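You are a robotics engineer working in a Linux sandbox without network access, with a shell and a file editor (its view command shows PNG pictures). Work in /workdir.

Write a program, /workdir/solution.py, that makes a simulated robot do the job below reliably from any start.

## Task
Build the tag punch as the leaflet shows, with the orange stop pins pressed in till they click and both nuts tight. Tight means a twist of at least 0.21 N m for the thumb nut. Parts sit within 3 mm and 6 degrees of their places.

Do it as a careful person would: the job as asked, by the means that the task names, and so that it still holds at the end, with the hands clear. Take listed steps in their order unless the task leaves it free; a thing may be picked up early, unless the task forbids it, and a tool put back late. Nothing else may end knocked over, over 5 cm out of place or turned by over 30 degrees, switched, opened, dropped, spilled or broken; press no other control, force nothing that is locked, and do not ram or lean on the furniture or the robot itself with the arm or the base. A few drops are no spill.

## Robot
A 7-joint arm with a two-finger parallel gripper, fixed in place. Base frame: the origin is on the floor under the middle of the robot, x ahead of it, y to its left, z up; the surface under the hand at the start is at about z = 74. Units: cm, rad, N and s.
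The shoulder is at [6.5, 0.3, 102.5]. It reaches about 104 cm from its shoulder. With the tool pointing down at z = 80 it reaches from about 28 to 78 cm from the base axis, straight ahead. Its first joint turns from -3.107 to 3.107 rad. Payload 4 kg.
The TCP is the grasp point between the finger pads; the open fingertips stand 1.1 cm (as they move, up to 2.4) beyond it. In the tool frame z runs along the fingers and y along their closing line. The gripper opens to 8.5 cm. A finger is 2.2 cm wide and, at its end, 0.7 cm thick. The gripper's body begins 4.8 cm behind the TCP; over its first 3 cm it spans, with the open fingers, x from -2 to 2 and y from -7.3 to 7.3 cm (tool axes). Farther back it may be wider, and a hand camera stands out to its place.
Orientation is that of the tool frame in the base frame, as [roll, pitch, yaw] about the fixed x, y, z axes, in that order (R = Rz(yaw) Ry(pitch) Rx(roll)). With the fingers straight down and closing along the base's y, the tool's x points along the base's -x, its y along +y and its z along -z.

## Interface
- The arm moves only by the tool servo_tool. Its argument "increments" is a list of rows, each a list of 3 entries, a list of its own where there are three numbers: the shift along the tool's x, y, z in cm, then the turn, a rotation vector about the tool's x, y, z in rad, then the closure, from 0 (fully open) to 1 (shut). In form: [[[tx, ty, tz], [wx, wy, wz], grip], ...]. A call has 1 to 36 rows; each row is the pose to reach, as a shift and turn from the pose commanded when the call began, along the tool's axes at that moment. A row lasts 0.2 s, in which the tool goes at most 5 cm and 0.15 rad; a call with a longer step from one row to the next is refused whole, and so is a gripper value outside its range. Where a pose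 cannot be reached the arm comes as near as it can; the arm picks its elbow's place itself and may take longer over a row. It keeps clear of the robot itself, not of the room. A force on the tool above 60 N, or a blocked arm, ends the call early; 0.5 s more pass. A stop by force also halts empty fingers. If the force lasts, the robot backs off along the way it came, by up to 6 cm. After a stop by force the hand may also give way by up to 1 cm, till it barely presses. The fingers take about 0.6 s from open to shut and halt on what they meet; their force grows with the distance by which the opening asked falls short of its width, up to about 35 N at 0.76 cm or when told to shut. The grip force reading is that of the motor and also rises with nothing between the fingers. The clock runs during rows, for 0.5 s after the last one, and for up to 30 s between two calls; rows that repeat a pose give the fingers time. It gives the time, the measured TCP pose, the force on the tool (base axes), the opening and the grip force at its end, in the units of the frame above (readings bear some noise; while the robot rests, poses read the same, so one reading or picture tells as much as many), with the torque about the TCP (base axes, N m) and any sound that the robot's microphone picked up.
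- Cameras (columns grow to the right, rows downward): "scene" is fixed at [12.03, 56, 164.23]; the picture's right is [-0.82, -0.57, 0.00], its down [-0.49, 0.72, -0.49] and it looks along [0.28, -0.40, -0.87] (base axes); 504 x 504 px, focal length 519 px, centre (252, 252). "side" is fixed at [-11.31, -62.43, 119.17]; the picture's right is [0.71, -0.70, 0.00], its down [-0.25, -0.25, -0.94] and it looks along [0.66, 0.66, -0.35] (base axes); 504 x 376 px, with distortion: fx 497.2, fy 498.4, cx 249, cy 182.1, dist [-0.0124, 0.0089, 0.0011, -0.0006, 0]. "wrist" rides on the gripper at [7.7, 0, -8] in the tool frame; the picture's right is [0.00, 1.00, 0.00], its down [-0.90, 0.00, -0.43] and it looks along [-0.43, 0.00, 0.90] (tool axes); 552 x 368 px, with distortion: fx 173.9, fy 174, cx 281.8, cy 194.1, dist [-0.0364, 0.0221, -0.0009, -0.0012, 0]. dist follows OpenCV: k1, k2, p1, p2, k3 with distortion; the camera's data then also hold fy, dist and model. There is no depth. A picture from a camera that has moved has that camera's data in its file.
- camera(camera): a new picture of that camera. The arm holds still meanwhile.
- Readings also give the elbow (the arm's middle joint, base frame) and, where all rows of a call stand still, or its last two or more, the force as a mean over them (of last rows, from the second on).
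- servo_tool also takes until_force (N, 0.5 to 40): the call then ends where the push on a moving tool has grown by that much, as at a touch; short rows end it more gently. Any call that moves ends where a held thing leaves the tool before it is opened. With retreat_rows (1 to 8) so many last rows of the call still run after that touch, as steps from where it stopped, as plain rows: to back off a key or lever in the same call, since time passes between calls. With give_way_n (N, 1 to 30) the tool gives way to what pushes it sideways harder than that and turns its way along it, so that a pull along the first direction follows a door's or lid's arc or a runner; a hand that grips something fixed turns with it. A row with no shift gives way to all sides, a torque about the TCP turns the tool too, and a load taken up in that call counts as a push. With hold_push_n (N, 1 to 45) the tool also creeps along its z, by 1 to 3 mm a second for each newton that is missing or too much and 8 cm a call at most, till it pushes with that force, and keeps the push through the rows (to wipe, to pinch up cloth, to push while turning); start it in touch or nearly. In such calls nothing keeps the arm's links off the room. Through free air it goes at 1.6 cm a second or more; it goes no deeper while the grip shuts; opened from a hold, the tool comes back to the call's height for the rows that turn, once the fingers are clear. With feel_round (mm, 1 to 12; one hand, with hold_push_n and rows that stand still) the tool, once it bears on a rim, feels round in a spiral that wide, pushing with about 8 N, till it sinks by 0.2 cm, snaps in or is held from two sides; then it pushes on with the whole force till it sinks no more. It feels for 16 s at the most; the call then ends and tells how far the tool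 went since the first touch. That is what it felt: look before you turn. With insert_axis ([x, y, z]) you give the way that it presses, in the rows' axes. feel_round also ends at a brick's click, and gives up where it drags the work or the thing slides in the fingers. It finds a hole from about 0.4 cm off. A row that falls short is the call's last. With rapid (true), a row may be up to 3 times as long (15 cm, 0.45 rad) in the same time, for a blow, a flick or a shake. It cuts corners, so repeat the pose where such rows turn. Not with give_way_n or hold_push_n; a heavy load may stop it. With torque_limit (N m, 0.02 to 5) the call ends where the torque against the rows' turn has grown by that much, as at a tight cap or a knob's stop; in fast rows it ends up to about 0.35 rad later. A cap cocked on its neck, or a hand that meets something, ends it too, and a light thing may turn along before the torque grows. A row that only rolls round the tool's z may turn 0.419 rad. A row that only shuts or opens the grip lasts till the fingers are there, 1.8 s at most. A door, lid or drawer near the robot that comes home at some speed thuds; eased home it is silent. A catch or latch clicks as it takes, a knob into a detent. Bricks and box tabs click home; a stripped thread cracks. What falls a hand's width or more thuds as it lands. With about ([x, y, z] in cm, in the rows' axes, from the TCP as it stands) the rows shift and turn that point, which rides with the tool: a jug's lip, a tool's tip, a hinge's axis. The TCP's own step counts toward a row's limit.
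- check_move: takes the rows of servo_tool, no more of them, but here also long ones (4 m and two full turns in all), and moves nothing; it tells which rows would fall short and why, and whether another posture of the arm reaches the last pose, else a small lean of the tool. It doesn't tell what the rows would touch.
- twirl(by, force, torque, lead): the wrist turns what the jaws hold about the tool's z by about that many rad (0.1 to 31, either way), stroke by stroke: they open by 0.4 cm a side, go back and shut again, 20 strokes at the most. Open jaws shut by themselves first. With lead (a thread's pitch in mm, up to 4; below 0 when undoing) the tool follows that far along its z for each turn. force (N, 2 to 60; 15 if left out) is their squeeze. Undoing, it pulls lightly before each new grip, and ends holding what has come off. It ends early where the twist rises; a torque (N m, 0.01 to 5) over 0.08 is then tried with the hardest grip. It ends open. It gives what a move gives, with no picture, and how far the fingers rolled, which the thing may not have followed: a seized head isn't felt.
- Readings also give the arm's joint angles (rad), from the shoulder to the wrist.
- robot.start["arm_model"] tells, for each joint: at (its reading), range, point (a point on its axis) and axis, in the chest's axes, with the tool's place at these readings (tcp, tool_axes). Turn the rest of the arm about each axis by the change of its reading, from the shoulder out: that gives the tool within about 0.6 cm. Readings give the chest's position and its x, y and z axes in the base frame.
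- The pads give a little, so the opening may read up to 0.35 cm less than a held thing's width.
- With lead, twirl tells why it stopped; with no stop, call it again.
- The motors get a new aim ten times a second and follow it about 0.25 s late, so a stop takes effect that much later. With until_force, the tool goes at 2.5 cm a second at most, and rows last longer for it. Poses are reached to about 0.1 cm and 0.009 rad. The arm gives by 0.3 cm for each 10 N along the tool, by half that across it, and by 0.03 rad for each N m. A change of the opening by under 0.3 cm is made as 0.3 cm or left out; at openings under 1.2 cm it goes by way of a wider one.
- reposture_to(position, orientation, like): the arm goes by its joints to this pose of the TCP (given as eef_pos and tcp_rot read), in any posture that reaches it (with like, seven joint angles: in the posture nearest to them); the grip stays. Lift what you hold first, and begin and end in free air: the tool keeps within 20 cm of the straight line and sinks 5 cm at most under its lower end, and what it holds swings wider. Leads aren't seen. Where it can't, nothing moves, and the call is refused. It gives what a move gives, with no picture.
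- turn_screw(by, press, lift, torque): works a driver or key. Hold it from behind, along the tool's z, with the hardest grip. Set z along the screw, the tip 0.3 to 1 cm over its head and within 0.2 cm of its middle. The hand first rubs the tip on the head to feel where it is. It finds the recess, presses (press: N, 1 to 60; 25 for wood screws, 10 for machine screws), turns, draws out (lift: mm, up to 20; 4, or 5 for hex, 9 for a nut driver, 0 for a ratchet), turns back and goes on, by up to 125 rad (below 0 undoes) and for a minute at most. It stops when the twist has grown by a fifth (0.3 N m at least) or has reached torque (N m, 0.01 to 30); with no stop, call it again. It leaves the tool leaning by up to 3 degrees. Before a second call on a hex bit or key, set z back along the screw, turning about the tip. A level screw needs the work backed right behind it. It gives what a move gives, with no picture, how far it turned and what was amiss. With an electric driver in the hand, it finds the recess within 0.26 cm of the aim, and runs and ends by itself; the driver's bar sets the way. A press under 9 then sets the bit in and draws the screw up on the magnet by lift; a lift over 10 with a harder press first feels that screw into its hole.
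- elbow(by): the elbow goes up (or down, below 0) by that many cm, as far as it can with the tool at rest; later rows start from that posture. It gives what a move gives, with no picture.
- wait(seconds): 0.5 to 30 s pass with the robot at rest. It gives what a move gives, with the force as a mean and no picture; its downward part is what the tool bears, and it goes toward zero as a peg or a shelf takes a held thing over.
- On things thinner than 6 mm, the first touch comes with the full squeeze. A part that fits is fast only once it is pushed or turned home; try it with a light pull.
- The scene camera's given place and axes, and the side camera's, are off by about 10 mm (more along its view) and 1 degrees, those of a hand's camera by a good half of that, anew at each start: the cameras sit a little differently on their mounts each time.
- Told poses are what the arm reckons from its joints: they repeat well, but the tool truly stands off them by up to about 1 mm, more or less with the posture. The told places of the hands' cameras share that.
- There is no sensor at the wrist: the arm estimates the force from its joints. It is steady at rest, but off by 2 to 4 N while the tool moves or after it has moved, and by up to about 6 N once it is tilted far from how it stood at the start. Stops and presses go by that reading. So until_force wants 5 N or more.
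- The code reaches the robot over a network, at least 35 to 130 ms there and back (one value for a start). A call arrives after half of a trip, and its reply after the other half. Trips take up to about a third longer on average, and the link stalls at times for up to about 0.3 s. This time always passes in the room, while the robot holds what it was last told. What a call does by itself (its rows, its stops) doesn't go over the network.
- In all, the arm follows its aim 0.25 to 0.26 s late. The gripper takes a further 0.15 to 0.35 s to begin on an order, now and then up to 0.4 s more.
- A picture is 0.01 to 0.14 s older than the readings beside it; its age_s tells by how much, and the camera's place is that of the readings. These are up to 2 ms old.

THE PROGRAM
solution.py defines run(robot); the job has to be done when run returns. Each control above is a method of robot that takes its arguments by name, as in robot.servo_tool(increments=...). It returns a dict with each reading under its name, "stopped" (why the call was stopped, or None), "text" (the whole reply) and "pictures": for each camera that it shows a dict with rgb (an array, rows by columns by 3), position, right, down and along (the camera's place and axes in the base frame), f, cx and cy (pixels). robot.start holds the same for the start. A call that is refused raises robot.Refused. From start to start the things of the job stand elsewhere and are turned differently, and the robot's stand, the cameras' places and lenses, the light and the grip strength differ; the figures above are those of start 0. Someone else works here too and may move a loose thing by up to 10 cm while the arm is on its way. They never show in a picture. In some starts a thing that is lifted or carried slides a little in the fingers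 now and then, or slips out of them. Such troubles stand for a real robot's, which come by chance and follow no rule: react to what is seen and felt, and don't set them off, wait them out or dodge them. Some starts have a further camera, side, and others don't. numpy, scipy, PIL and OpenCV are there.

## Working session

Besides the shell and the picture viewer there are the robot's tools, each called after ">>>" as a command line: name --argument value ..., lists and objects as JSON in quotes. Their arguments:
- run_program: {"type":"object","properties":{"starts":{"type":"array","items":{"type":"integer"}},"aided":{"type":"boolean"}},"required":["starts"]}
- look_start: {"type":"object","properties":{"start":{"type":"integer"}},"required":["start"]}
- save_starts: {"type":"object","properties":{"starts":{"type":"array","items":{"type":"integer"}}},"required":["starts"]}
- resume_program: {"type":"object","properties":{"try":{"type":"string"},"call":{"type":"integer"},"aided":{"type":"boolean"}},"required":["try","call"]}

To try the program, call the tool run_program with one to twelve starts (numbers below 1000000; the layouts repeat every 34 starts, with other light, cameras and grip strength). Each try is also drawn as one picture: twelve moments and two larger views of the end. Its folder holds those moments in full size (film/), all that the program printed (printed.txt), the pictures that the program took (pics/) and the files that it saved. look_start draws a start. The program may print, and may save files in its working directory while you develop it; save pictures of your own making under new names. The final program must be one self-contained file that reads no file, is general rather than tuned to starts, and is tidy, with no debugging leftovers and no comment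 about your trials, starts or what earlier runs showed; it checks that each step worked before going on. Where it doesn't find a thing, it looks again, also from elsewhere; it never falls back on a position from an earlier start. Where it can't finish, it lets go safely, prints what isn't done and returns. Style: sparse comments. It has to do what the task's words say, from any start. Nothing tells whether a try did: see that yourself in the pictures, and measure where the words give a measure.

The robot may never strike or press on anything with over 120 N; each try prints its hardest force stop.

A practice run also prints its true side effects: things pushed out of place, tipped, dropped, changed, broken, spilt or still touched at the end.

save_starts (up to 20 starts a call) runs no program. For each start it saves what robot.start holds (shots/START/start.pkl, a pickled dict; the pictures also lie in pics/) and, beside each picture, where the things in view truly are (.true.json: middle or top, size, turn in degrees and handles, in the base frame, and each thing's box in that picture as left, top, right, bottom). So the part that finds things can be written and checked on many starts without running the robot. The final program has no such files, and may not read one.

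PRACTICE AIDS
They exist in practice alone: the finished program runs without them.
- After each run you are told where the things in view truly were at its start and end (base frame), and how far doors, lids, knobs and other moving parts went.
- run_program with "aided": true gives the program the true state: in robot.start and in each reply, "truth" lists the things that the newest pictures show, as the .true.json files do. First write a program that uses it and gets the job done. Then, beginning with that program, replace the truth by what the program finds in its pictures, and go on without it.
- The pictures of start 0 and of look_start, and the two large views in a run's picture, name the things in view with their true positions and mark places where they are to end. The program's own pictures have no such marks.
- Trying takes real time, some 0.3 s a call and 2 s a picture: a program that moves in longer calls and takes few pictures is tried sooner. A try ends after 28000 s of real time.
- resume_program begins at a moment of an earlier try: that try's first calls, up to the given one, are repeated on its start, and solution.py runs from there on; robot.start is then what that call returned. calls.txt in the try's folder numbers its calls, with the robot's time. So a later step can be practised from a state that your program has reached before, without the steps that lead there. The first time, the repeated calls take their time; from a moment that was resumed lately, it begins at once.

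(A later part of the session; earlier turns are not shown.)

```bash
cd /workdir; ls; wc -l src/*.py; cat build.py; cat dev.py
```

```text
__pycache__
bak
build.py
dev.py
dev_collect.py
e1.py
e2.py
e3.py
ed.py
g1.py
g2.py
g3.py
lg.py
mont.py
p_base.pkl
pic.py
pics
pp.py
replay.py
rp.py
runs
shots
sn.py
solution.py
src
st.py
start0
t1.py
t10.py
t11.py
t12.py
t13.py
t14.py
t15.py
t16.py
t17.py
t18.py
t19.py
t2.py
t20.py
t21.py
t22.py
t23.py
t3.py
t4.py
t5.py
t6.py
t7.py
t8.py
t9.py
tp.py
truth.py
v
x1.py
xe.py
xlib.py
xt.py
xv.py
  180 src/10_geometry.py
  147 src/15_parts.py
  165 src/20_arm.py
  168 src/30_vision.py
  141 src/40_plan.py
  187 src/45_bench.py
   33 src/50_room.py
  157 src/55_grips.py
  460 src/60_job.py
 1638 total
import glob,sys
mode=sys.argv[1] if len(sys.argv)>1 else ''
s=''.join(open(f).read() for f in sorted(glob.glob('/workdir/src/[1-8]*.py')))
if mode=='final': s=''.join(l for l in s.splitlines(True) if not l.rstrip().endswith('#D'))
else: s+=open('/workdir/dev.py').read()+(open(f'/workdir/dev_{mode}.py').read() if mode else '')
compile(s,'solution.py','exec'); open('/workdir/solution.py','w').write(s); print(mode or 'dev',len(s.splitlines()),'lines')

# ---- development harness
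import pickle as _pickle, traceback as _tb, time as _time
np.set_printoptions(precision=3, suppress=True, linewidth=170)
_log = open("log.txt", "w"); _snaps = []; _tape = []
def note(*a, **k): print(*a, **k, file=_log, flush=True)
def extra(L):
    return [l[:200] for l in L['text'].split('\n') if l.split(':')[0] not in ('t','eef_pos','tcp_rot','wrist_force','ft_torque','opening','gripper_force','joint angles','elbow','chest position','chest axes') and not l.startswith('joints allow')]
def snap(view, kind, pose, others, size=150, pad=12):
    u = view.project(view.edges(kind, pose, others)[0])
    c = view.project(pose.at(kind.body.frame.p)[None])[0]
    r = int(max(20, np.abs(u - c).max() + pad if len(u) else 0)); S = size / (2 * r)
    M = np.array([[S, 0, size / 2 - S * c[0]], [0, S, size / 2 - S * c[1]]])
    im = cv2.warpAffine(np.clip(255 * (view.image[..., ::-1] / 255) ** .8, 0, 255).astype(np.uint8), M, (size, size), flags=cv2.INTER_CUBIC)
    for w in u @ M[:, :2].T + M[:, 2]:
        if 0 <= w.min() and w.max() < size - 1: im[int(round(w[1])), int(round(w[0]))] = (255, 0, 255)
    cv2.putText(im, str(getattr(view, 'n', '')), (2, 12), 0, .4, (0, 255, 255), 1); _snaps.append(im)
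class _Tape:
    def __init__(s, robot): s._r = robot; s.start = robot.start; s.Refused = robot.Refused; s.n = 0
    def __getattr__(s, name):
        def call(**k):
            inj = False
            if name == 'servo_tool' and _drop[0] is not None and len(k['increments']) > 1:
                rows = k['increments']
                if _drop[0] < len(rows):
                    n = _drop[0]; g = max(0, 1 - (_J[0].arm.opening + 1.6) / 8.5)
                    k = dict(increments=rows[:n] + [[a, b, g] for a, b, _ in (rows + rows[-1:] * 2)[n:n + 3]]); _drop[0] = None; inj = True
                else: _drop[0] -= len(rows)
            try: r = getattr(s._r, name)(**k)
            except s.Refused as e: _tape.append((name, k, e.args)); note("REFUSED", name, e); raise
            if inj: r = dict(r); r['stopped'] = 'injected drop'; r['text'] += '\nleft: injected'; _J[0].arm.closure = g
            keep = dict(r); keep['pictures'] = {c: {**p, 'rgb': cv2.imencode('.png', np.asarray(p['rgb']))[1]} for c, p in r.get('pictures', {}).items()}
            _tape.append((name, k, keep))
            if name != 'camera':
                x = [l for l in extra(r) if l.strip()]
                if any('heard' in l or 'reach' in l or 'left' in l for l in x) or (r['stopped'] and name != 'twirl' and 'until_force' not in k): note('{#%d' % len(_tape), *x, end='} ')
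            return r
        return call
_look = Camera.look
def _look2(self, *a):
    v = _look(self, *a); v.n = len(_tape); j = _J[0]; b = j.bench; P = lambda p: (p.p.copy(), p.R.copy())
    _states[v.n] = dict(mount=P(j.camera.mount), to_hand=P(j.camera.to_hand), base=b.base and P(b.base.pose), leaflet=b.leaflet and P(b.leaflet.pose), outline=b.outline, clutter=b.clutter, held=j.held and (j.held.kind.name, P(j.held.pose)), opening=j.arm.opening, fitted=[(t.kind.name, P(t.pose)) for t in b.fitted], loose=[(t.kind.name, P(t.pose)) for t in b.loose])
    return v
_states = {}; _J = [None]; _drop = [None]; _init = Job.__init__
def _init2(s, r): _J[0] = s; _init(s, r)
Job.__init__ = _init2
Camera.look = _look2
_run = run
def run(robot):
    t0 = _time.time()
    try: _run(_Tape(robot))
    except Exception: note(_tb.format_exc()); print(_tb.format_exc()[-400:])
    finally:
        note('\nEND real %.0f s, calls %d' % (_time.time() - t0, len(_tape)))
        _pickle.dump((robot.start, _tape), open('tape.pkl', 'wb')); _pickle.dump(_snaps, open('snaps.pkl', 'wb')); _pickle.dump(_states, open('states.pkl', 'wb'))
_SIG = {0: [12.03, 56.0, 164.23], 1: [63.21, -36.69, 148.88], 2: [40.22, -23.82, 167.94], 3: [-2.1, 71.96, 163.16], 4: [-16.23, 34.62, 166.87], 5: [66.82, -35.15, 136.95], 6: [37.06, -34.59, 157.76], 7: [69.06, -11.52, 169.62], 8: [-75.62, 57.87, 155.75], 9: [49.82, -29.99, 153.52], 10: [-39.98, 51.31, 139.27], 11: [58.96, -40.76, 188.69], 12: [-35.85, 57.8, 156.79], 13: [62.16, -19.03, 152.54], 14: [11.9, -26.58, 219.37], 15: [25.57, -68.14, 160.15], 16: [10.45, -79.93, 193.23], 17: [15.83, 83.93, 136.41], 18: [50.54, -28.41, 144.36], 19: [55.36, -23.83, 165.42], 20: [57.87, -38.87, 149.35], 21: [-71.19, 60.13, 156.6], 22: [-42.28, 79.11, 176.92], 23: [-48.56, 51.77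, 141.55], 24: [-25.79, 67.01, 157.24], 25: [-36.27, 60.91, 190.57], 26: [-34.83, 65.47, 152.12], 27: [74.1, -50.3, 180.91], 28: [-58.24, 65.25, 167.89], 29: [-19.95, 47.31, 146.68], 30: [-56.57, 74.63, 177.74], 31: [64.25, -39.31, 143.26], 32: [-52.23, 45.64, 160.31], 33: [-35.67, 63.49, 160.92]}
def start_of(robot): return min(_SIG, key=lambda s: np.abs(np.array(_SIG[s]) - robot.start["pictures"]["scene"]["position"]).sum())
```

```bash
cd /workdir; cat src/10_geometry.py src/15_parts.py src/20_arm.py
```

```text
"""Builds the tag punch: finds the parts with the hand camera, then fits them in the leaflet's order."""
from dataclasses import dataclass
from functools import cached_property

import cv2
import numpy as np
from scipy.spatial.transform import Rotation

TABLE = 74.0
UP = np.array([0.0, 0.0, 1.0])


class Setback(Exception):
    """A step did not work out; the text says what was seen or felt."""

    def __init__(self, text, hand=None):
        super().__init__(text)
        self.hand = hand  # the pose that the hand could not get to, if that was the trouble


# ---------------------------------------------------------------- geometry

def wrap(angle):
    return (angle + np.pi) % (2 * np.pi) - np.pi


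def turn(vector):
    return cv2.Rodrigues(np.asarray(vector, float))[0]


def turn_of(matrix):
    return Rotation.from_matrix(matrix).as_rotvec()


def unit(vector):
    return vector / np.maximum(np.linalg.norm(vector, axis=-1, keepdims=True), 1e-9)


def flat(angle):
    return np.array([np.cos(angle), np.sin(angle), 0.0])


def apart(a, b):
    return float(np.hypot(a[0] - b[0], a[1] - b[1]))


class Pose:
    def __init__(self, p=(0, 0, 0), R=None):
        self.p = np.array(p, float)
        self.R = np.eye(3) if R is None else np.array(R, float)

    def __mul__(self, other):
        return Pose(self.at(other.p), self.R @ other.R)

    def at(self, points):
        return np.asarray(points, float) @ self.R.T + self.p

    def local(self, points):
        return (np.asarray(points, float) - self.p) @ self.R

    def inverse(self):
        return Pose(-self.p @ self.R, self.R.T)

    def moved(self, shift):
        return Pose(self.p + shift, self.R)

    def raised(self, by):
        return self.moved(by * UP)

    @property
    def yaw(self):
        return float(np.arctan2(self.R[1, 0], self.R[0, 0]))

    @property
    def tilt(self):
        return float(np.arccos(np.clip(abs(self.R[2, 2]), 0, 1)))


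def angle_between(a, b):
    return float(np.arccos(np.clip((np.trace(a.R.T @ b.R) - 1) / 2, -1, 1)))


def level(p, yaw=0.0):
    return Pose(p, turn(yaw * UP))


def between(a, b, step):
    spin = turn_of(a.R.T @ b.R)
    n = int(max(1, np.ceil(np.linalg.norm(b.p - a.p) / step), np.ceil(np.linalg.norm(spin) / 0.14)))
    return [Pose(a.p + (b.p - a.p) * k / n, a.R @ turn(spin * k / n)) for k in range(1, n + 1)]


def hand_axes(heading, lean=0.0):
    """Fingers down, the camera on the side of heading; lean swings the fingers toward that side."""
    return turn(heading * UP) @ np.diag([1.0, -1.0, -1.0]) @ turn([0, lean, 0])


@dataclass
class Solid:
    """A box, or a drum about its z axis."""
    frame: Pose
    half: np.ndarray
    round: bool = False

    def placed(self, pose):
        return Solid(pose * self.frame, self.half, self.round)

    def distance(self, points):
        d = np.abs(self.frame.local(points))
        if self.round:
            d = np.stack([np.hypot(d[..., 0], d[..., 1]) - self.half[0], d[..., 2] - self.half[2]], -1)
        else:
            d = d - self.half
        return np.linalg.norm(np.maximum(d, 0), axis=-1) + np.minimum(d.max(-1), 0)

    def hides(self, points, eye, swell):
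        half, origin = self.half + swell, self.frame.local(eye)
        ray = self.frame.local(points) - origin
        ray[np.abs(ray) < 1e-9] = 1e-9
        a, b = (-half - origin) / ray, (half - origin) / ray
        enter, leave = np.minimum(a, b).max(1), np.maximum(a, b).min(1)
        if self.round:
            square = (ray[:, :2] ** 2).sum(1)
            middle = -(ray[:, :2] @ origin[:2]) / square
            chord = np.sqrt(np.maximum(middle ** 2 - (origin[:2] @ origin[:2] - half[0] ** 2) / square, 0))
            enter, leave = np.maximum(enter, middle - chord), np.minimum(leave, middle + chord)
        return (enter < leave) & (leave > 0) & (enter < 1)

    def skin(self, spacing):
        """Points spread over the surface."""
        counts = np.ceil(2 * self.half / spacing).astype(int) + 1
        if self.round:
            counts[:2] = max(counts[0], 5)
        grid = np.stack(np.meshgrid(*[np.linspace(-1, 1, n) for n in counts]), -1).reshape(-1, 3)
        grid = grid[np.abs(grid).max(1) > 0.999]
        if self.round:
            grid[:, :2] = unit(grid[:, :2]) * np.abs(grid[:, :2]).max(1, keepdims=True)
        return self.frame.at(grid * self.half)


def box(x, y, z):
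    spans = np.sort(np.array([x, y, z], float))
    return Solid(Pose(spans.mean(1)), np.diff(spans).ravel() / 2)


def drum(radius, low, high, x=0.0, y=0.0):
    return Solid(Pose((x, y, (low + high) / 2)), np.array([radius, radius, (high - low) / 2]), True)


def lowest(solids, pose):
    """The height of the lowest corner of these solids when their frame is at pose."""
    return min(pose.at(solid.frame.p)[2] - np.abs(pose.R[2] @ solid.frame.R) @ solid.half for solid in solids)


def hidden(points, eye, solids, swell):
    out = np.zeros(len(points), bool)
    for solid in solids:
        out |= solid.hides(points, eye, swell)
    return out


def finger_reach(opening):
    """How far the fingertips stand beyond the TCP; they swing on a parallel linkage."""
    return float(np.sqrt(5.715 ** 2 - (opening / 2 - 0.5) ** 2) - 3.27)


def finger_solids(opening):
    tip, gap = finger_reach(opening), opening / 2
    solids = [box((-1.95, 1.95), (-7.2, 7.2), (-10.4, -5.2))]
    for s in (-1, 1):
        solids += [box((-1.1, 1.1), (s * gap, s * (gap + 0.72)), (tip - 3.8, tip)),
                   box((-0.8, 0.8), (s * gap, s * (gap + 1.35)), (tip - 3.8, tip - 0.5)),
                   box((-1.5, 1.5), (s * gap, s * (gap + 3.2)), (tip - 5.2, tip - 3.7)),
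                   box((-1.95, 1.95), (s * min(gap, 1.0), s * min(gap + 4.5, 7.4)), (tip - 7.6, tip - 5.0))]
    return solids


HAND_BODY = [drum(3.9, -16, -10.2), drum(4.7, -34, -16), box((-5.6, -1.9), (-1.8, 1.8), (-12.6, -8.6)),
             box((6.4, 10.1), (-1.6, 1.6), (-12, -8.2)), box((3.7, 6.5), (-0.8, 0.8), (-12.5, -10)),
             box((3.7, 8.3), (-4.7, 4.7), (-17.6, -13.3))]


# ---------------------------------------------------------------- the parts

def circle(x, y, z, radius):
    a = np.linspace(0, 2 * np.pi, int(14 + 16 * radius), endpoint=False)
    return (np.c_[x + radius * np.cos(a), y + radius * np.sin(a), z + 0 * a], np.c_[-np.sin(a), np.cos(a), 0 * a])


def stroke(a, b):
    a, b = np.array(a, float), np.array(b, float)
    n = int(np.ceil(np.linalg.norm(b - a) / 0.35))
    return a + np.outer((np.arange(n) + 0.5) / n, b - a), np.tile(unit(b - a), (n, 1))


@dataclass(eq=False)
class Kind:
    """A part's shape, from the middle of its underside. The first solid is the one that is gripped."""
    name: str
    colour: str
    solids: list
    holes: list = ()
    plain: bool = False  # top and sides look alike, so that only the outline shows well
    stand: float = 0.0  # height of the rack or block that it is laid out on
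    grip: float = 0.15  # height of the fingertips above its underside
    squeeze: float = 9.0

    def __post_init__(self):
        self.body = self.solids[0]
        self.round = self.body.round
        self.width = 2 * self.body.half[1]
        self.centre = self.body.frame.p
        self.height = self.centre[2] + self.body.half[2]
        self.reversible = len(self.solids) == 1
        self.flip = Pose(2 * self.centre, turn([np.pi, 0, 0]))

    def edges(self, eye):
        """Points and tangents of the edges that show best from eye, in the part's own frame."""
        side = 1 if eye[2] > self.centre[2] else -1
        face = self.centre[2] + side * self.body.half[2]
        sidelong = abs(unit(eye - self.centre)[2]) < 0.55
        curves = [circle(x, y, face, radius) for x, y, radius in self.holes if not (sidelong and self.round)]
        for solid in self.solids:
            (x, y, z), (a, b, c) = solid.frame.p, solid.half
            near, far = z + side * c, z - side * c
            if solid.round:
                toward = np.arctan2(eye[1] - y, eye[0] - x)
                spread = np.arccos(min(1.0, a / max(apart(eye, (x, y)), 1e-6)))
                points, tangents = circle(x, y, near, a)
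                curves.append((points, tangents))
                if self.plain or c > 3 * a or (sidelong and self.round):
                    flanks = [np.array([x, y, 0]) + a * flat(toward + s * spread) for s in (-1, 1)]
                    curves += [stroke(p + near * UP, p + far * UP) for p in flanks if spread > 0.5]
                    facing = (points - (x, y, near)) @ flat(toward) > a * np.cos(spread)
                    curves.append((points[facing] + (far - near) * UP, tangents[facing]))
            else:
                corners = np.array([(a, b), (-a, b), (-a, -b), (a, -b), (a, b)]) + (x, y)
                facing = [eye[1] > y + b, eye[0] < x - a, eye[1] < y - b, eye[0] > x + a]
                for p, q, faces in zip(corners, corners[1:], facing):
                    at = far if self.plain and faces else near
                    curves.append(stroke((*p, at), (*q, at)))
        points, tangents = (np.vstack(part) for part in zip(*curves))
        shown = ~hidden(points, eye, self.solids, -0.03)
        return points[shown], tangents[shown]


POSTS = (-7.8, 7.8)
POCKETS = (-4.2, 0.0, 4.2)
PIN_HOLES = ((-4.0, 3.7), (4.0, 3.7))
BASE_TOP, POST_TOP, NUT_TIGHT, STUD_TOP = 2.2, 9.9, 10.35, 12.15
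LEAD = 0.125


def ring(name, colour, radius, height, bore, **more):
    return Kind(name, colour, [drum(radius, 0, height)], [(0, 0, bore)], **more)


def plate(name, colour, height, bore=None, **more):
    holes = [(x, 0, 0.64) for x in POSTS] + [(x, 0, bore) for x in POCKETS if bore]
    return Kind(name, colour, [box((-9.7, 9.7), (-2, 2), (0, height))], holes, stand=1.2, **more)


BASE = Kind("base", "other", [box((-10, 10), (-4.0, 5.2), (0, BASE_TOP))]
            + [drum(0.6, BASE_TOP, POST_TOP - 0.25, x) for x in POSTS]
            + [drum(0.29, STUD_TOP - 0.1, STUD_TOP, x) for x in POSTS],
            [(x, 0, 0.84) for x in POCKETS] + [(x, y, 0.33) for x, y in PIN_HOLES])
BUTTON = Kind("die button", "black", [drum(0.79, 0.03, 1.76)], [(0, 0, 0.37)], plain=True, grip=0.75)
COLLAR = ring("spacer collar", "yellow", 1.17, 0.8, 0.67, grip=0.12)
SPRING = Kind("rubber spring", "red", [drum(1.38, 0.15, 2.3)], [(0, 0, 0.62)], plain=True, grip=0.5, squeeze=0.65)
WASHER = ring("washer", "grey", 1.17, 0.4, 0.46, stand=1.1, grip=0.04)
NUT = ring("thumb nut", "yellow", 1.46, 1.5, 0.47, grip=0.3)
PIN = Kind("stop pin", "orange", [drum(0.69, 0.8, 2.6), drum(0.28, 0, 0.8)], plain=True, stand=3.6, grip=1.25)
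PUNCH = Kind("hole punch", "grey", [drum(0.62, 3.9, 4.75), drum(0.25, 0, 3.9)], grip=3.95)
DIE_PLATE = plate("die plate", "grey", 0.8, 0.86)
STRIPPER = plate("stripper plate", "yellow", 0.8, 0.36)
PUNCH_PLATE = plate("punch plate", "black", 0.8, 0.32, plain=True)
HEAD_PLATE = plate("head plate", "blue", 1.2, grip=0.3)
BLOCK = Kind("pin block", "timber", [box((-11.5, 11.5), (-2.2, 2.2), (0, 4.4))])
LEAFLET = Kind("leaflet", "white", [box((-21, 21), (0, 29.7), (-0.3, 0))])


@dataclass(eq=False)
class Thing:
    kind: Kind
    pose: Pose
    views: tuple = ()  # the close pictures in which it was made out, if it had to be searched for

    @property
    def solids(self):
        return [solid.placed(self.pose) for solid in self.kind.solids]

    @property
    def middle(self):
        return self.pose.at(self.kind.centre)

    @property
    def fallen(self):
        return self.kind.round and self.pose.R[2, 2] < 0.999


@dataclass(eq=False)
class Seat:
    """A part's place in the base's frame."""
    kind: Kind
    x: float
    y: float
    z: float
    gates: tuple  # heights at which it may catch on its way down
    catch: float  # how far off it may be and still go in
    drop: float = 0.0  # the last of the way, where the fingers cannot follow

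    def pose(self, z, spin=0.0):
        return level((self.x, self.y, z), spin)


ON_POSTS = (STUD_TOP, POST_TOP)
SEATS = [*[Seat(BUTTON, x, 0, 1.2, (BASE_TOP,), 0.05, 0.42) for x in POCKETS],
         *[Seat(PIN, x, y, 1.4, (BASE_TOP,), 0.09) for x, y in PIN_HOLES],
         Seat(DIE_PLATE, 0, 0, 2.2, (*ON_POSTS, 3.0), 0.08),
         *[Seat(COLLAR, x, 0, 3.0, ON_POSTS, 0.1, 2.1) for x in POSTS],
         Seat(STRIPPER, 0, 0, 3.8, ON_POSTS, 0.08),
         *[Seat(SPRING, x, 0, 4.6, ON_POSTS, 0.1, 0.15) for x in POSTS],
         Seat(PUNCH_PLATE, 0, 0, 7.0, ON_POSTS, 0.08),
         *[Seat(PUNCH, x, 0, 4.0, (7.8, 4.6), 0.08, 0.1) for x in POCKETS],
         Seat(HEAD_PLATE, 0, 0, 8.8, ON_POSTS, 0.08),
         *[Seat(WASHER, x, 0, 10.0, (STUD_TOP,), 0.1, 0.15) for x in POSTS],
         *[Seat(NUT, x, 0, 11.07, (STUD_TOP,), 0.1) for x in POSTS]]


# ---------------------------------------------------------------- the arm

class Arm:
    """Moves the tool in base coordinates and keeps the arm in its elbow-up posture."""
    UPPER, FORE, HAND = 42.08, 31.43, 30.95
    MOST_TWIST = 2.75

    def __init__(self, robot):
        self.robot = robot
        self.shoulder = np.array(robot.start["chest position"]) + [*robot.start["arm_model"]["point"][0][:2], 0]
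        self.clicked = False
        self.read(robot.start)
        self.aim = self.pose
        self.closure = float(np.clip(1 - self.opening / 8.5, 0, 1))

    def read(self, reply):
        self.reply = reply
        self.pose = Pose(reply["eef_pos"], Rotation.from_euler("xyz", reply["tcp_rot"]).as_matrix())
        self.opening = reply["opening"]
        self.force = np.array(reply["wrist_force"])
        self.joints = reply["joint angles"]
        self.clicked |= any(line.startswith("heard") and ("snap" in line or "click" in line)
                            for line in reply["text"].lower().splitlines())

    def polar(self, p):
        d = np.asarray(p)[:2] - self.shoulder[:2]
        return float(np.arctan2(d[1], d[0])), float(np.hypot(*d))

    def point(self, azimuth, radius, z):
        return np.array([*(self.shoulder + radius * flat(azimuth))[:2], z])

    def twist(self, pose):
        return wrap(pose.yaw - self.polar(pose.p)[0])

    def stretch(self, pose):
        return float(np.linalg.norm(pose.p - self.HAND * pose.R[:, 2] - self.shoulder))

    def reaches(self, pose):
        if not (25.2 < self.stretch(pose) < 72.3 and abs(self.twist(pose)) < self.MOST_TWIST - pose.tilt):
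            return False
        if pose.tilt < 0.35:
            return True
        azimuth, shoulder, _, elbow = self.posture(pose)[:4]
        fingers = pose.R[:, 2] @ turn(azimuth * UP) @ turn([0, shoulder + elbow, 0])
        return -0.33 < fingers[2] < 0.97 and abs(np.arctan2(fingers[1], fingers[0])) < 1.9

    def drawn_in(self, pose):
        """The pose, shifted toward or away from the shoulder till the arm reaches it."""
        outward = flat(self.polar(pose.p)[0])
        for _ in range(80):
            stretch = self.stretch(pose)
            if 25.2 < stretch < 72.3:
                break
            pose = pose.moved(outward * (0.5 if stretch < 50 else -0.5))
        return pose

    def posture(self, pose):
        wrist = pose.p - self.HAND * pose.R[:, 2]
        azimuth, radius = self.polar(wrist)
        d = np.clip(self.stretch(pose), 24.5, 73.4)
        elbow = np.arccos((d * d - self.UPPER ** 2 - self.FORE ** 2) / (2 * self.UPPER * self.FORE))
        shoulder = np.arctan2(radius, wrist[2] - self.shoulder[2]) - np.arcsin(self.FORE * np.sin(elbow) / d)
        return [azimuth, shoulder, 0.0, elbow, 0.0, np.pi - shoulder - elbow, self.twist(pose)]

    def unwind(self, pose):
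        self.read(self.robot.reposture_to(position=pose.p.tolist(), like=[float(q) for q in self.posture(pose)],
                                          orientation=Rotation.from_matrix(pose.R).as_euler("xyz").tolist()))
        self.aim = pose

    def follow(self, poses, touching=False, **options):
        """Runs one row per pose; tells whether the last one was reached."""
        while poses:
            rows = []
            for pose in poses[:36]:
                spin = turn_of(self.aim.R.T @ pose.R)
                if np.linalg.norm(spin) > 2.8:
                    break
                rows.append([self.aim.local(pose.p).tolist(), spin.tolist(), self.closure])
            self.read(self.robot.servo_tool(increments=rows, **options))
            self.aim, poses = poses[len(rows) - 1], poses[len(rows):]
            miss, spin = self.pose.p - self.aim.p, turn_of(self.aim.R.T @ self.pose.R)
            if self.reply["stopped"] or "out of reach" in self.reply["text"]:
                self.aim = self.pose
                return False
            if not touching:
                # The commanded pose is not told, so its estimate is drawn toward the measured one.
                far = np.linalg.norm(miss) > 0.15 or np.linalg.norm(spin) > 0.012
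                gain = 1.0 if far else 0.15
                self.aim = Pose(self.aim.p + gain * miss, self.aim.R @ turn(gain * spin))
                if np.linalg.norm(miss) > 1.0 or np.linalg.norm(spin) > 0.05:
                    return False
        return True

    def line(self, goal, step=2.5, rest=0, **options):
        return self.follow(between(self.aim, goal, step) + [goal] * rest, **options)

    def move(self, goal, **options):
        if not self.line(goal, **options):
            raise Setback("the arm stopped short of its aim", goal)

    def ease(self, goal, limit=10, step=0.35):
        """Moves till the goal is reached or something resists; tells which. The force reading can stop it for nothing."""
        start, way = self.aim, unit(goal.p - self.aim.p)
        for _ in range(3):
            before = self.pose
            if not self.line(goal, step, touching=True, until_force=limit):
                self.aim = Pose(start.p + way * ((self.pose.p - start.p) @ way), goal.R)
            if (goal.p - self.pose.p) @ way < 0.15:
                return True
            if np.linalg.norm(self.pose.p - before.p) < 0.15:
                break
        return False

    def press(self, place, most, floor):
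        """Pushes down over place till a click, that force or that height. The arm bends aside under load."""
        idle = self.force
        while not self.clicked and self.force[2] - idle[2] < most and self.pose.p[2] > floor:
            x, y, _ = place - self.pose.p + 0.007 * (self.force - idle)
            if not self.line(self.aim.moved((x, y, -0.25)), step=0.1, touching=True) or self.aim.p[2] < floor - 2.6:
                break
            note("<%.2f %.2f %.2f F%s>" % (*(self.pose.p - place), (self.force - idle).round()), end="")  #D

    def relax(self):
        """Takes the load off whatever the hand bears on."""
        self.line(Pose(self.pose.p, self.aim.R), step=0.5, touching=True)

    def shaft(self, pose, z):
        """Poses from this one up to the height z: straight up as far as the arm reaches, then inward."""
        n = int(np.ceil(max(z - pose.p[2], 0) / 2.5))
        return [pose] + [self.drawn_in(pose.raised((z - pose.p[2]) * k / n)) for k in range(1, n + 1)]

    def arc(self, start, goal):
        """Poses along an arc about the shoulder, the hand turning the way that the last joint allows."""
        def split(pose):
            return (np.array([*self.polar(pose.p), pose.p[2], self.twist(pose)]),
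                    turn_of(hand_axes(pose.yaw).T @ pose.R))
        (a, lean_a), (b, lean_b) = split(start), split(goal)
        a[3] = self.joints[6] + wrap(a[3] - self.joints[6])
        d = b - a
        length = np.linalg.norm([d[0] * max(a[1], b[1]), d[1], d[2]])
        n = int(np.ceil(max(1, length / 3.5, (abs(d[0] + d[3]) + np.linalg.norm(lean_b - lean_a)) / 0.135)))
        poses = []
        for k in np.arange(1, n + 1) / n:
            azimuth, radius, z, twist = a + d * k
            axes = hand_axes(azimuth + twist) @ turn(lean_a + (lean_b - lean_a) * k)
            poses.append(self.drawn_in(Pose(self.point(azimuth, radius, z), axes)))
        return poses

    def run(self, poses):
        rows = []
        for a, b in zip([self.aim] + poses, poses):
            rows += between(a, b, 4.0)
        return self.follow(rows)

    def twirl(self, by):
        """Turns a nut; gives how far, and whether the twist rose to tight."""
        self.read(self.robot.twirl(by=by, force=20, torque=0.3 if by > 0 else 0.45, lead=np.copysign(1.25, by)))
        self.aim = self.pose
        return abs(self.reply["fingers rolled"]), "torque asked" in (self.reply["stopped"] or "")

    def jaws(self, opening):
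        self.closure = float(np.clip(1 - opening / 8.5, 0, 1))
        self.follow([self.aim], touching=True)
```

```bash
cd /workdir; cat src/30_vision.py src/40_plan.py
```

```text
# ---------------------------------------------------------------- pictures

class Camera:
    """The hand camera; mount is how it really sits, against its told place."""

    def __init__(self, robot, arm):
        self.robot, self.arm = robot, arm
        self.mount = Pose()
        self.hands = []

    @property
    def to_hand(self):
        """The hand as seen from the camera's told place: a mean, since each pose reading bears some noise."""
        return Pose(np.mean([hand.p for hand in self.hands], 0), squared(np.mean([hand.R for hand in self.hands], 0)))

    def look(self):
        picture = self.robot.camera(camera="wrist")["pictures"]["wrist"]
        self.hands.append(told_place(picture).inverse() * self.arm.pose)
        return View(picture, self, self.arm.opening)


def squared(matrix):
    u, _, vt = np.linalg.svd(matrix)
    return u @ vt


def told_place(picture):
    return Pose(picture["position"], squared(np.array([picture["right"], picture["down"], picture["along"]]).T))


class View:
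    def __init__(self, picture, camera, opening):
        self.camera = camera
        # Blur mixes light, not pixel values, so edges are found in linear light.
        self.light = cv2.GaussianBlur((np.asarray(picture["rgb"], np.float32) / 255) ** 2.2, (0, 0), 0.5)
        self.image = 255 * self.light ** (1 / 2.2)
        self.told = told_place(picture)
        self.hand = self.told * camera.to_hand
        self.fingers = [solid.placed(self.hand) for solid in finger_solids(opening)]
        self.focus = np.array([picture["f"], picture.get("fy", picture["f"])])
        self.centre = np.array([picture["cx"], picture["cy"]]) - 0.5
        self.dist = np.array(picture.get("dist", np.zeros(5)), float)

    @property
    def eye(self):
        return self.told * self.camera.mount

    @cached_property
    def colours(self):
        return colour_layers(self.light)

    def pixels(self, local):
        depth = np.maximum(local[..., 2], 1e-3)
        x, y = np.clip(local[..., 0] / depth, -3, 3), np.clip(local[..., 1] / depth, -3, 3)
        k1, k2, p1, p2 = self.dist[:4]
        r = x * x + y * y
        bulge = 1 + k1 * r + k2 * r * r
        return np.stack([x * bulge + 2 * p1 * x * y + p2 * (r + 2 * x * x),
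                         y * bulge + p1 * (r + 2 * y * y) + 2 * p2 * x * y], -1) * self.focus + self.centre

    def project(self, points):
        return self.pixels(self.eye.local(points))

    def inside(self, pixels, border=2):
        return ((pixels > border) & (pixels < np.array(self.image.shape[1::-1]) - 1 - border)).all(-1)

    def sample(self, pixels, layer=None, smooth=cv2.INTER_LINEAR):
        return cv2.remap(self.image if layer is None else layer, pixels.astype(np.float32), None, smooth)

    def clear_of(self, solids):
        """A layer that is 1 where neither the fingers nor these solids are in the picture."""
        height, width = self.image.shape[:2]
        pixels = np.stack(np.meshgrid(np.arange(1.5, width, 4), np.arange(1.5, height, 4)), -1)
        rays = np.dstack([(pixels - self.centre) / self.focus, np.ones(pixels.shape[:2])])
        ends = self.eye.at(200 * rays).reshape(-1, 3)
        clear = ~hidden(ends, self.eye.p, self.fingers + list(solids), 0.3)
        return cv2.resize(clear.reshape(pixels.shape[:2]).astype(np.float32), (width, height))

    def edges(self, kind, pose, others):
        """The visible edge points of a part, and their normals in the picture."""
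        eye = self.eye.p
        points, tangents = kind.edges(pose.local(eye))
        points, tangents = pose.at(points), tangents @ pose.R.T
        pixels = self.project(points)
        shown = self.inside(pixels, 5) & ~hidden(points, eye, self.fingers, 0.1) & ~hidden(points, eye, others, -0.02)
        along = unit(self.project(points + 0.01 * tangents) - pixels)
        return points[shown], (along[:, ::-1] * (1, -1))[shown]

    def nearest_edges(self, pixels, normals, reach):
        """Offsets along the normals to the best edge within reach, and its contrast."""
        steps = np.arange(-reach - 1, reach + 1.01, 0.25)
        profile = self.sample(pixels[:, None] + steps[:, None] * normals[:, None], self.light, cv2.INTER_CUBIC)
        profile *= 116 / (np.abs(profile).mean(1, keepdims=True) + 0.004) ** 0.55
        slope = np.linalg.norm(profile[:, 4:] - profile[:, :-4], axis=2)
        before, here, after, offsets = slope[:, :-4], slope[:, 2:-2], slope[:, 4:], steps[4:-4]
        peaks = here * (here >= slope[:, 1:-3]) * (here >= slope[:, 3:-1])
        best = np.arange(len(pixels)), np.argmax(np.sqrt(peaks) * np.exp(-0.5 * (offsets / reach) ** 2), 1)
        bend = np.minimum(before[best] - 2 * here[best] + after[best], -1e-6)
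        return offsets[best[1]] + 0.5 * np.clip(0.5 * (before[best] - after[best]) / bend, -1, 1), peaks[best]


def nudged(pose, step):
    return pose * Pose(step[:3], turn(step[3:6]))


def align(kind, pose, views, spans, others=()):
    """Shifts a part, by up to these spans, to where its edges match the pictures best."""
    steps = [np.linspace(-span, span, 2 * int(span / 0.1) + 1) for span in spans]
    shifts = np.stack(np.meshgrid(*steps), -1).reshape(-1, 3)
    score = np.zeros(len(shifts))
    for view in views:
        points, normals = view.edges(kind, pose, others)
        if len(points):
            pixels = view.project(points + shifts[:, None])
            slope = np.linalg.norm(view.sample(pixels + 0.7 * normals) - view.sample(pixels - 0.7 * normals), axis=2)
            score += np.sqrt(np.minimum(slope, 60)).sum(1)
    return pose.moved(shifts[np.argmax(score)])


def likeness(kind, pose, views, others):
    """The share of the part's body that shows its colour."""
    points = pose.at(kind.centre + 0.7 * (kind.body.skin(0.8) - kind.centre))
    shades = []
    for view in views:
        pixels = view.project(points)
        shown = view.inside(pixels) & ~hidden(points, view.eye.p, view.fingers + others, -0.02)
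        shades += list(view.sample(pixels[None], view.colours[kind.colour])[0, shown])
    return float(np.mean(shades)) if shades else 0.0


def fit(kind, pose, views, slack, others=(), reaches=(3, 2, 1.5, 1.5), pivot=(0, 0, 0), calibrate=False):
    """Fits a part's edges to the pictures. slack is how far it may shift and turn about pivot, on its own axes.

    Gives the pose and the share of its edges that the pictures bear out."""
    camera, hinge = views[0].camera, Pose(pivot)
    scale = np.r_[slack, [1.0] * 3 + [0.03] * 3 if calibrate else []]
    start, mount, state, support = pose * hinge, camera.mount, np.zeros(len(scale)), 0.0

    def poses(x):
        x = x * scale
        return nudged(start, x) * hinge.inverse(), nudged(mount, x[6:]) if calibrate else mount

    for reach in reaches:
        pose, camera.mount = poses(state)
        varied = [poses(state + 1e-3 * axis) for axis in np.eye(len(scale))]
        rows = []
        for view in views:
            points, normals = view.edges(kind, pose, others)
            if len(points):
                pixels, own = view.project(points), pose.local(points)
                slopes = [((view.pixels((view.told * m).local(p.at(own))) - pixels) * normals).sum(1) / 1e-3
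                          for p, m in varied]
                rows.append(np.column_stack([*view.nearest_edges(pixels, normals, reach), *slopes]))
        if sum(map(len, rows)) < 8:
            return pose, 0.0
        rows = np.vstack(rows)
        offsets, contrast, slopes = rows[:, 0], rows[:, 1], rows[:, 2:]
        step = np.zeros(len(scale))
        for _ in range(6):
            miss = offsets - slopes @ step
            weight = np.clip((contrast - 5) / 25, 0, 1) / (1 + (miss / (reach / 5)) ** 2) / 0.4 ** 2
            step = np.linalg.solve(slopes.T * weight @ slopes + np.eye(len(scale)), slopes.T * weight @ offsets - state)
        state = state + step
        support = float(np.mean((np.abs(offsets - slopes @ step) < 0.7) & (contrast > 9)))
    pose, camera.mount = poses(state)
    return pose, support


# ---------------------------------------------------------------- finding things by colour

HUES = {"green": (195, 250, 0.04), "yellow": (262, 298, 0.08), "wood": (298, 323, 0.07),
        "orange": (318, 345, 0.11), "red": (343, 375, 0.14), "blue": (100, 165, 0.10)}


def ramp(value, low, high):
    return np.clip((value - low) / (high - low), 0, 1)


def colour_layers(light):
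    """How much each pixel is of each colour. The green table top serves as the reference."""
    red, green, blue = light.transpose(2, 0, 1)
    mat = (green > 1.35 * red) & (green > 1.2 * blue) & (green > 0.04)
    reference = np.median(light[mat], 0) if mat.mean() > 0.01 else np.array([0.16, 0.3, 0.19])
    red, green, blue = (((light + 0.002) / reference * (0.52, 1, 0.63)) ** (1 / 2.2)).transpose(2, 0, 1)
    total = red + green + blue
    a, b = (red - green) / total, (blue - green) / total
    hue, strength = np.degrees(np.arctan2(b, a)), np.hypot(a, b)
    layers = {name: ((hue - low) % 360 < high - low) * ramp(strength, 0.7 * least, 1.3 * least)
              for name, (low, high, least) in HUES.items()}
    layers["grey"] = ramp(strength, 0.075, 0.04) * ramp(total, 1.8, 2.3)
    layers["other"] = 1 - layers["green"]
    layers["timber"] = layers["wood"] + layers["yellow"]
    layers["white"] = ramp(strength, 0.06, 0.04) * ramp(total, 2.6, 3.2)
    layers["black"] = ramp(strength, 0.2, 0.14) * ramp(total + 5 * np.minimum(strength, 0.08), 2.45, 1.85)
    return {name: layer.astype(np.float32) for name, layer in layers.items()}


class Plan:
    """Pictures laid over one another, as maps of a level above the table."""

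    def __init__(self, views, middle, span, step, screens=()):
        self.step = step
        steps = np.arange(-span, span, step)
        self.cells = np.stack(np.meshgrid(middle[0] + steps, middle[1] + steps, [TABLE]), -1)[:, :, 0]
        self.views = [(view, view.clear_of(screens)) for view in views]

    def layer(self, colour, height):
        """The share of the pictures that show this colour at each place, and the places that are seen at all."""
        total, weights = np.zeros((2, *self.cells.shape[:2]), np.float32)
        coarse = cv2.resize(self.cells, None, fx=0.25, fy=0.25) + height * UP
        for view, clear in self.views:
            sight = view.eye.p - coarse
            sharp = (sight[..., 2] / np.linalg.norm(sight, axis=2) ** 2) ** 2
            pixels, sharp = (cv2.resize(x.astype(np.float32), total.shape[::-1]) for x in (view.project(coarse), sharp))
            weight = view.sample(pixels, clear) * sharp
            total += weight * view.sample(pixels, view.colours[colour])
            weights += weight
        return total / np.maximum(weights, 1e-9), (weights > 1e-6).astype(np.float32)

    def stencil(self, solids, reach):
        """The distance of nearby cells from the outline of these solids, seen from above."""
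        n = int(reach / self.step)
        grid = np.stack(np.meshgrid(*[np.arange(-n, n + 1) * self.step] * 2, [0.0]), -1)[:, :, 0]
        return np.min([solid.distance(grid + solid.frame.p[2] * UP) for solid in solids], 0)

    def table(self):
        green, _ = self.layer("green", 0)
        count, labels, stats, _ = cv2.connectedComponentsWithStats(
            cv2.morphologyEx((green > 0.5).astype(np.uint8), cv2.MORPH_OPEN, np.ones((5, 5))))
        if count < 2:
            raise Setback("the table is not in view")
        return cv2.convexHull(self.cells[labels == 1 + np.argmax(stats[1:, cv2.CC_STAT_AREA])][:, :2].astype(np.float32))

    def mask(self, outline):
        out = np.zeros(self.cells.shape[:2], np.uint8)
        cv2.fillConvexPoly(out, np.round((outline - self.cells[0, 0, :2]) / self.step).astype(np.int32), 1)
        return out > 0

    def bare_places(self, outline):
        """Places on the table, each with its distance from the nearest thing or edge."""
        green = cv2.blur(self.layer("green", 0.3)[0], (3, 3))
        free = cv2.distanceTransform(((green > 0.6) & self.mask(outline)).astype(np.uint8), cv2.DIST_L2, 5) * self.step
        return [(place, room) for place, room in zip(self.cells[::8, ::8].reshape(-1, 3), free[::8, ::8].ravel()) if room > 4]

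    def under(self, things, margin):
        out = np.zeros(self.cells.shape[:2], bool)
        for thing in things:
            body = thing.solids[0]
            if thing.kind is not LEAFLET:
                out |= body.distance(self.cells + (body.frame.p[2] - TABLE) * UP) < margin
        return out

    def match(self, kind, stand, allowed):
        """Scores each place for a part that stands this high: its colour inside the outline, none around it."""
        colour, seen = self.layer(kind.colour, stand + (kind.centre[2] if kind.plain else kind.height))
        best, yaws = np.full(colour.shape, -1.0), np.zeros(colour.shape)
        for yaw in [0.0] if kind.round else np.arange(0, np.pi, 0.065):
            solids = [solid.placed(level((0, 0, 0), yaw)) for solid in kind.solids]
            gap = self.stencil(solids, kind.body.half[0] + kind.body.half[1] + (3 if kind.round else 1))
            score = 0
            for sign, part in ((1, gap < 0), (-1, (gap > 0.25) & (gap < 1.1))):
                kernel = (part / part.sum()).astype(np.float32)
                score += sign * cv2.filter2D(colour, -1, kernel) / np.maximum(cv2.filter2D(seen, -1, kernel), 0.7)
            yaws[score > best] = yaw
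            best = np.maximum(best, score)
        return np.where(allowed, best, -1), yaws

    def peaks(self, kind, stand, allowed, count):
        score, yaws = self.match(kind, stand, allowed)
        found = []
        for _ in range(count):
            at = np.unravel_index(np.argmax(score), score.shape)
            found.append((float(score[at]), level(self.cells[at] + stand * UP, yaws[at])))
            score[np.linalg.norm(self.cells - self.cells[at], axis=2) < 2 * kind.body.half[0] + 0.5] = -1
        return found

    def patches(self, kind, allowed, count):
        """The middles of patches of a part's colour and size at any height, the clearest first."""
        found = []
        for height in np.arange(0.3, 6, 0.5):
            stand = height - (kind.centre[2] if kind.plain else kind.height)
            found += [(score, np.array([*pose.p[:2], TABLE + height]))
                      for score, pose in self.peaks(kind, stand, allowed, count)]
        kept = []
        for score, place in sorted(found, key=lambda entry: -entry[0]):
            if score > 0.12 and all(apart(place, other) > 0.6 * kind.width for _, other in kept):
                kept.append((score, place))
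        return kept[:count]

    def leaflet(self):
        """The white card that leans back from a line on the table."""
        slope = Pose(R=turn([1.05, 0, 0]))
        rows = [(y, self.layer("white", slope.at((0, y, 0))[2])[0]) for y in (0.8, 8, 16, 24)]
        rows.append((-1.5, self.layer("other", 0)[0]))
        n, across = int(30 / self.step), np.arange(-24.5, 25)
        best = (-np.inf, None)
        for yaw in np.arange(0, 2 * np.pi, 0.06):
            score = 0
            for y, layer in rows:
                kernel = np.zeros((2 * n + 1, 2 * n + 1), np.float32)
                points = level((0, 0, 0), yaw).at([(x, y * (0.5 if y > 0 else 1), 0) for x in across])
                column, row = np.round(points[:, :2] / self.step).astype(int).T + n
                np.add.at(kernel, (row, column), np.where(np.abs(across) < 21, 1 / 42, -1 / 8) if y > 0 else -2 / 50)
                score += cv2.filter2D(layer, -1, kernel, borderType=cv2.BORDER_CONSTANT)
            at = np.unravel_index(np.argmax(score), score.shape)
            best = max(best, (score[at], level(self.cells[at], yaw) * slope), key=lambda entry: entry[0])
        return best[1]
```

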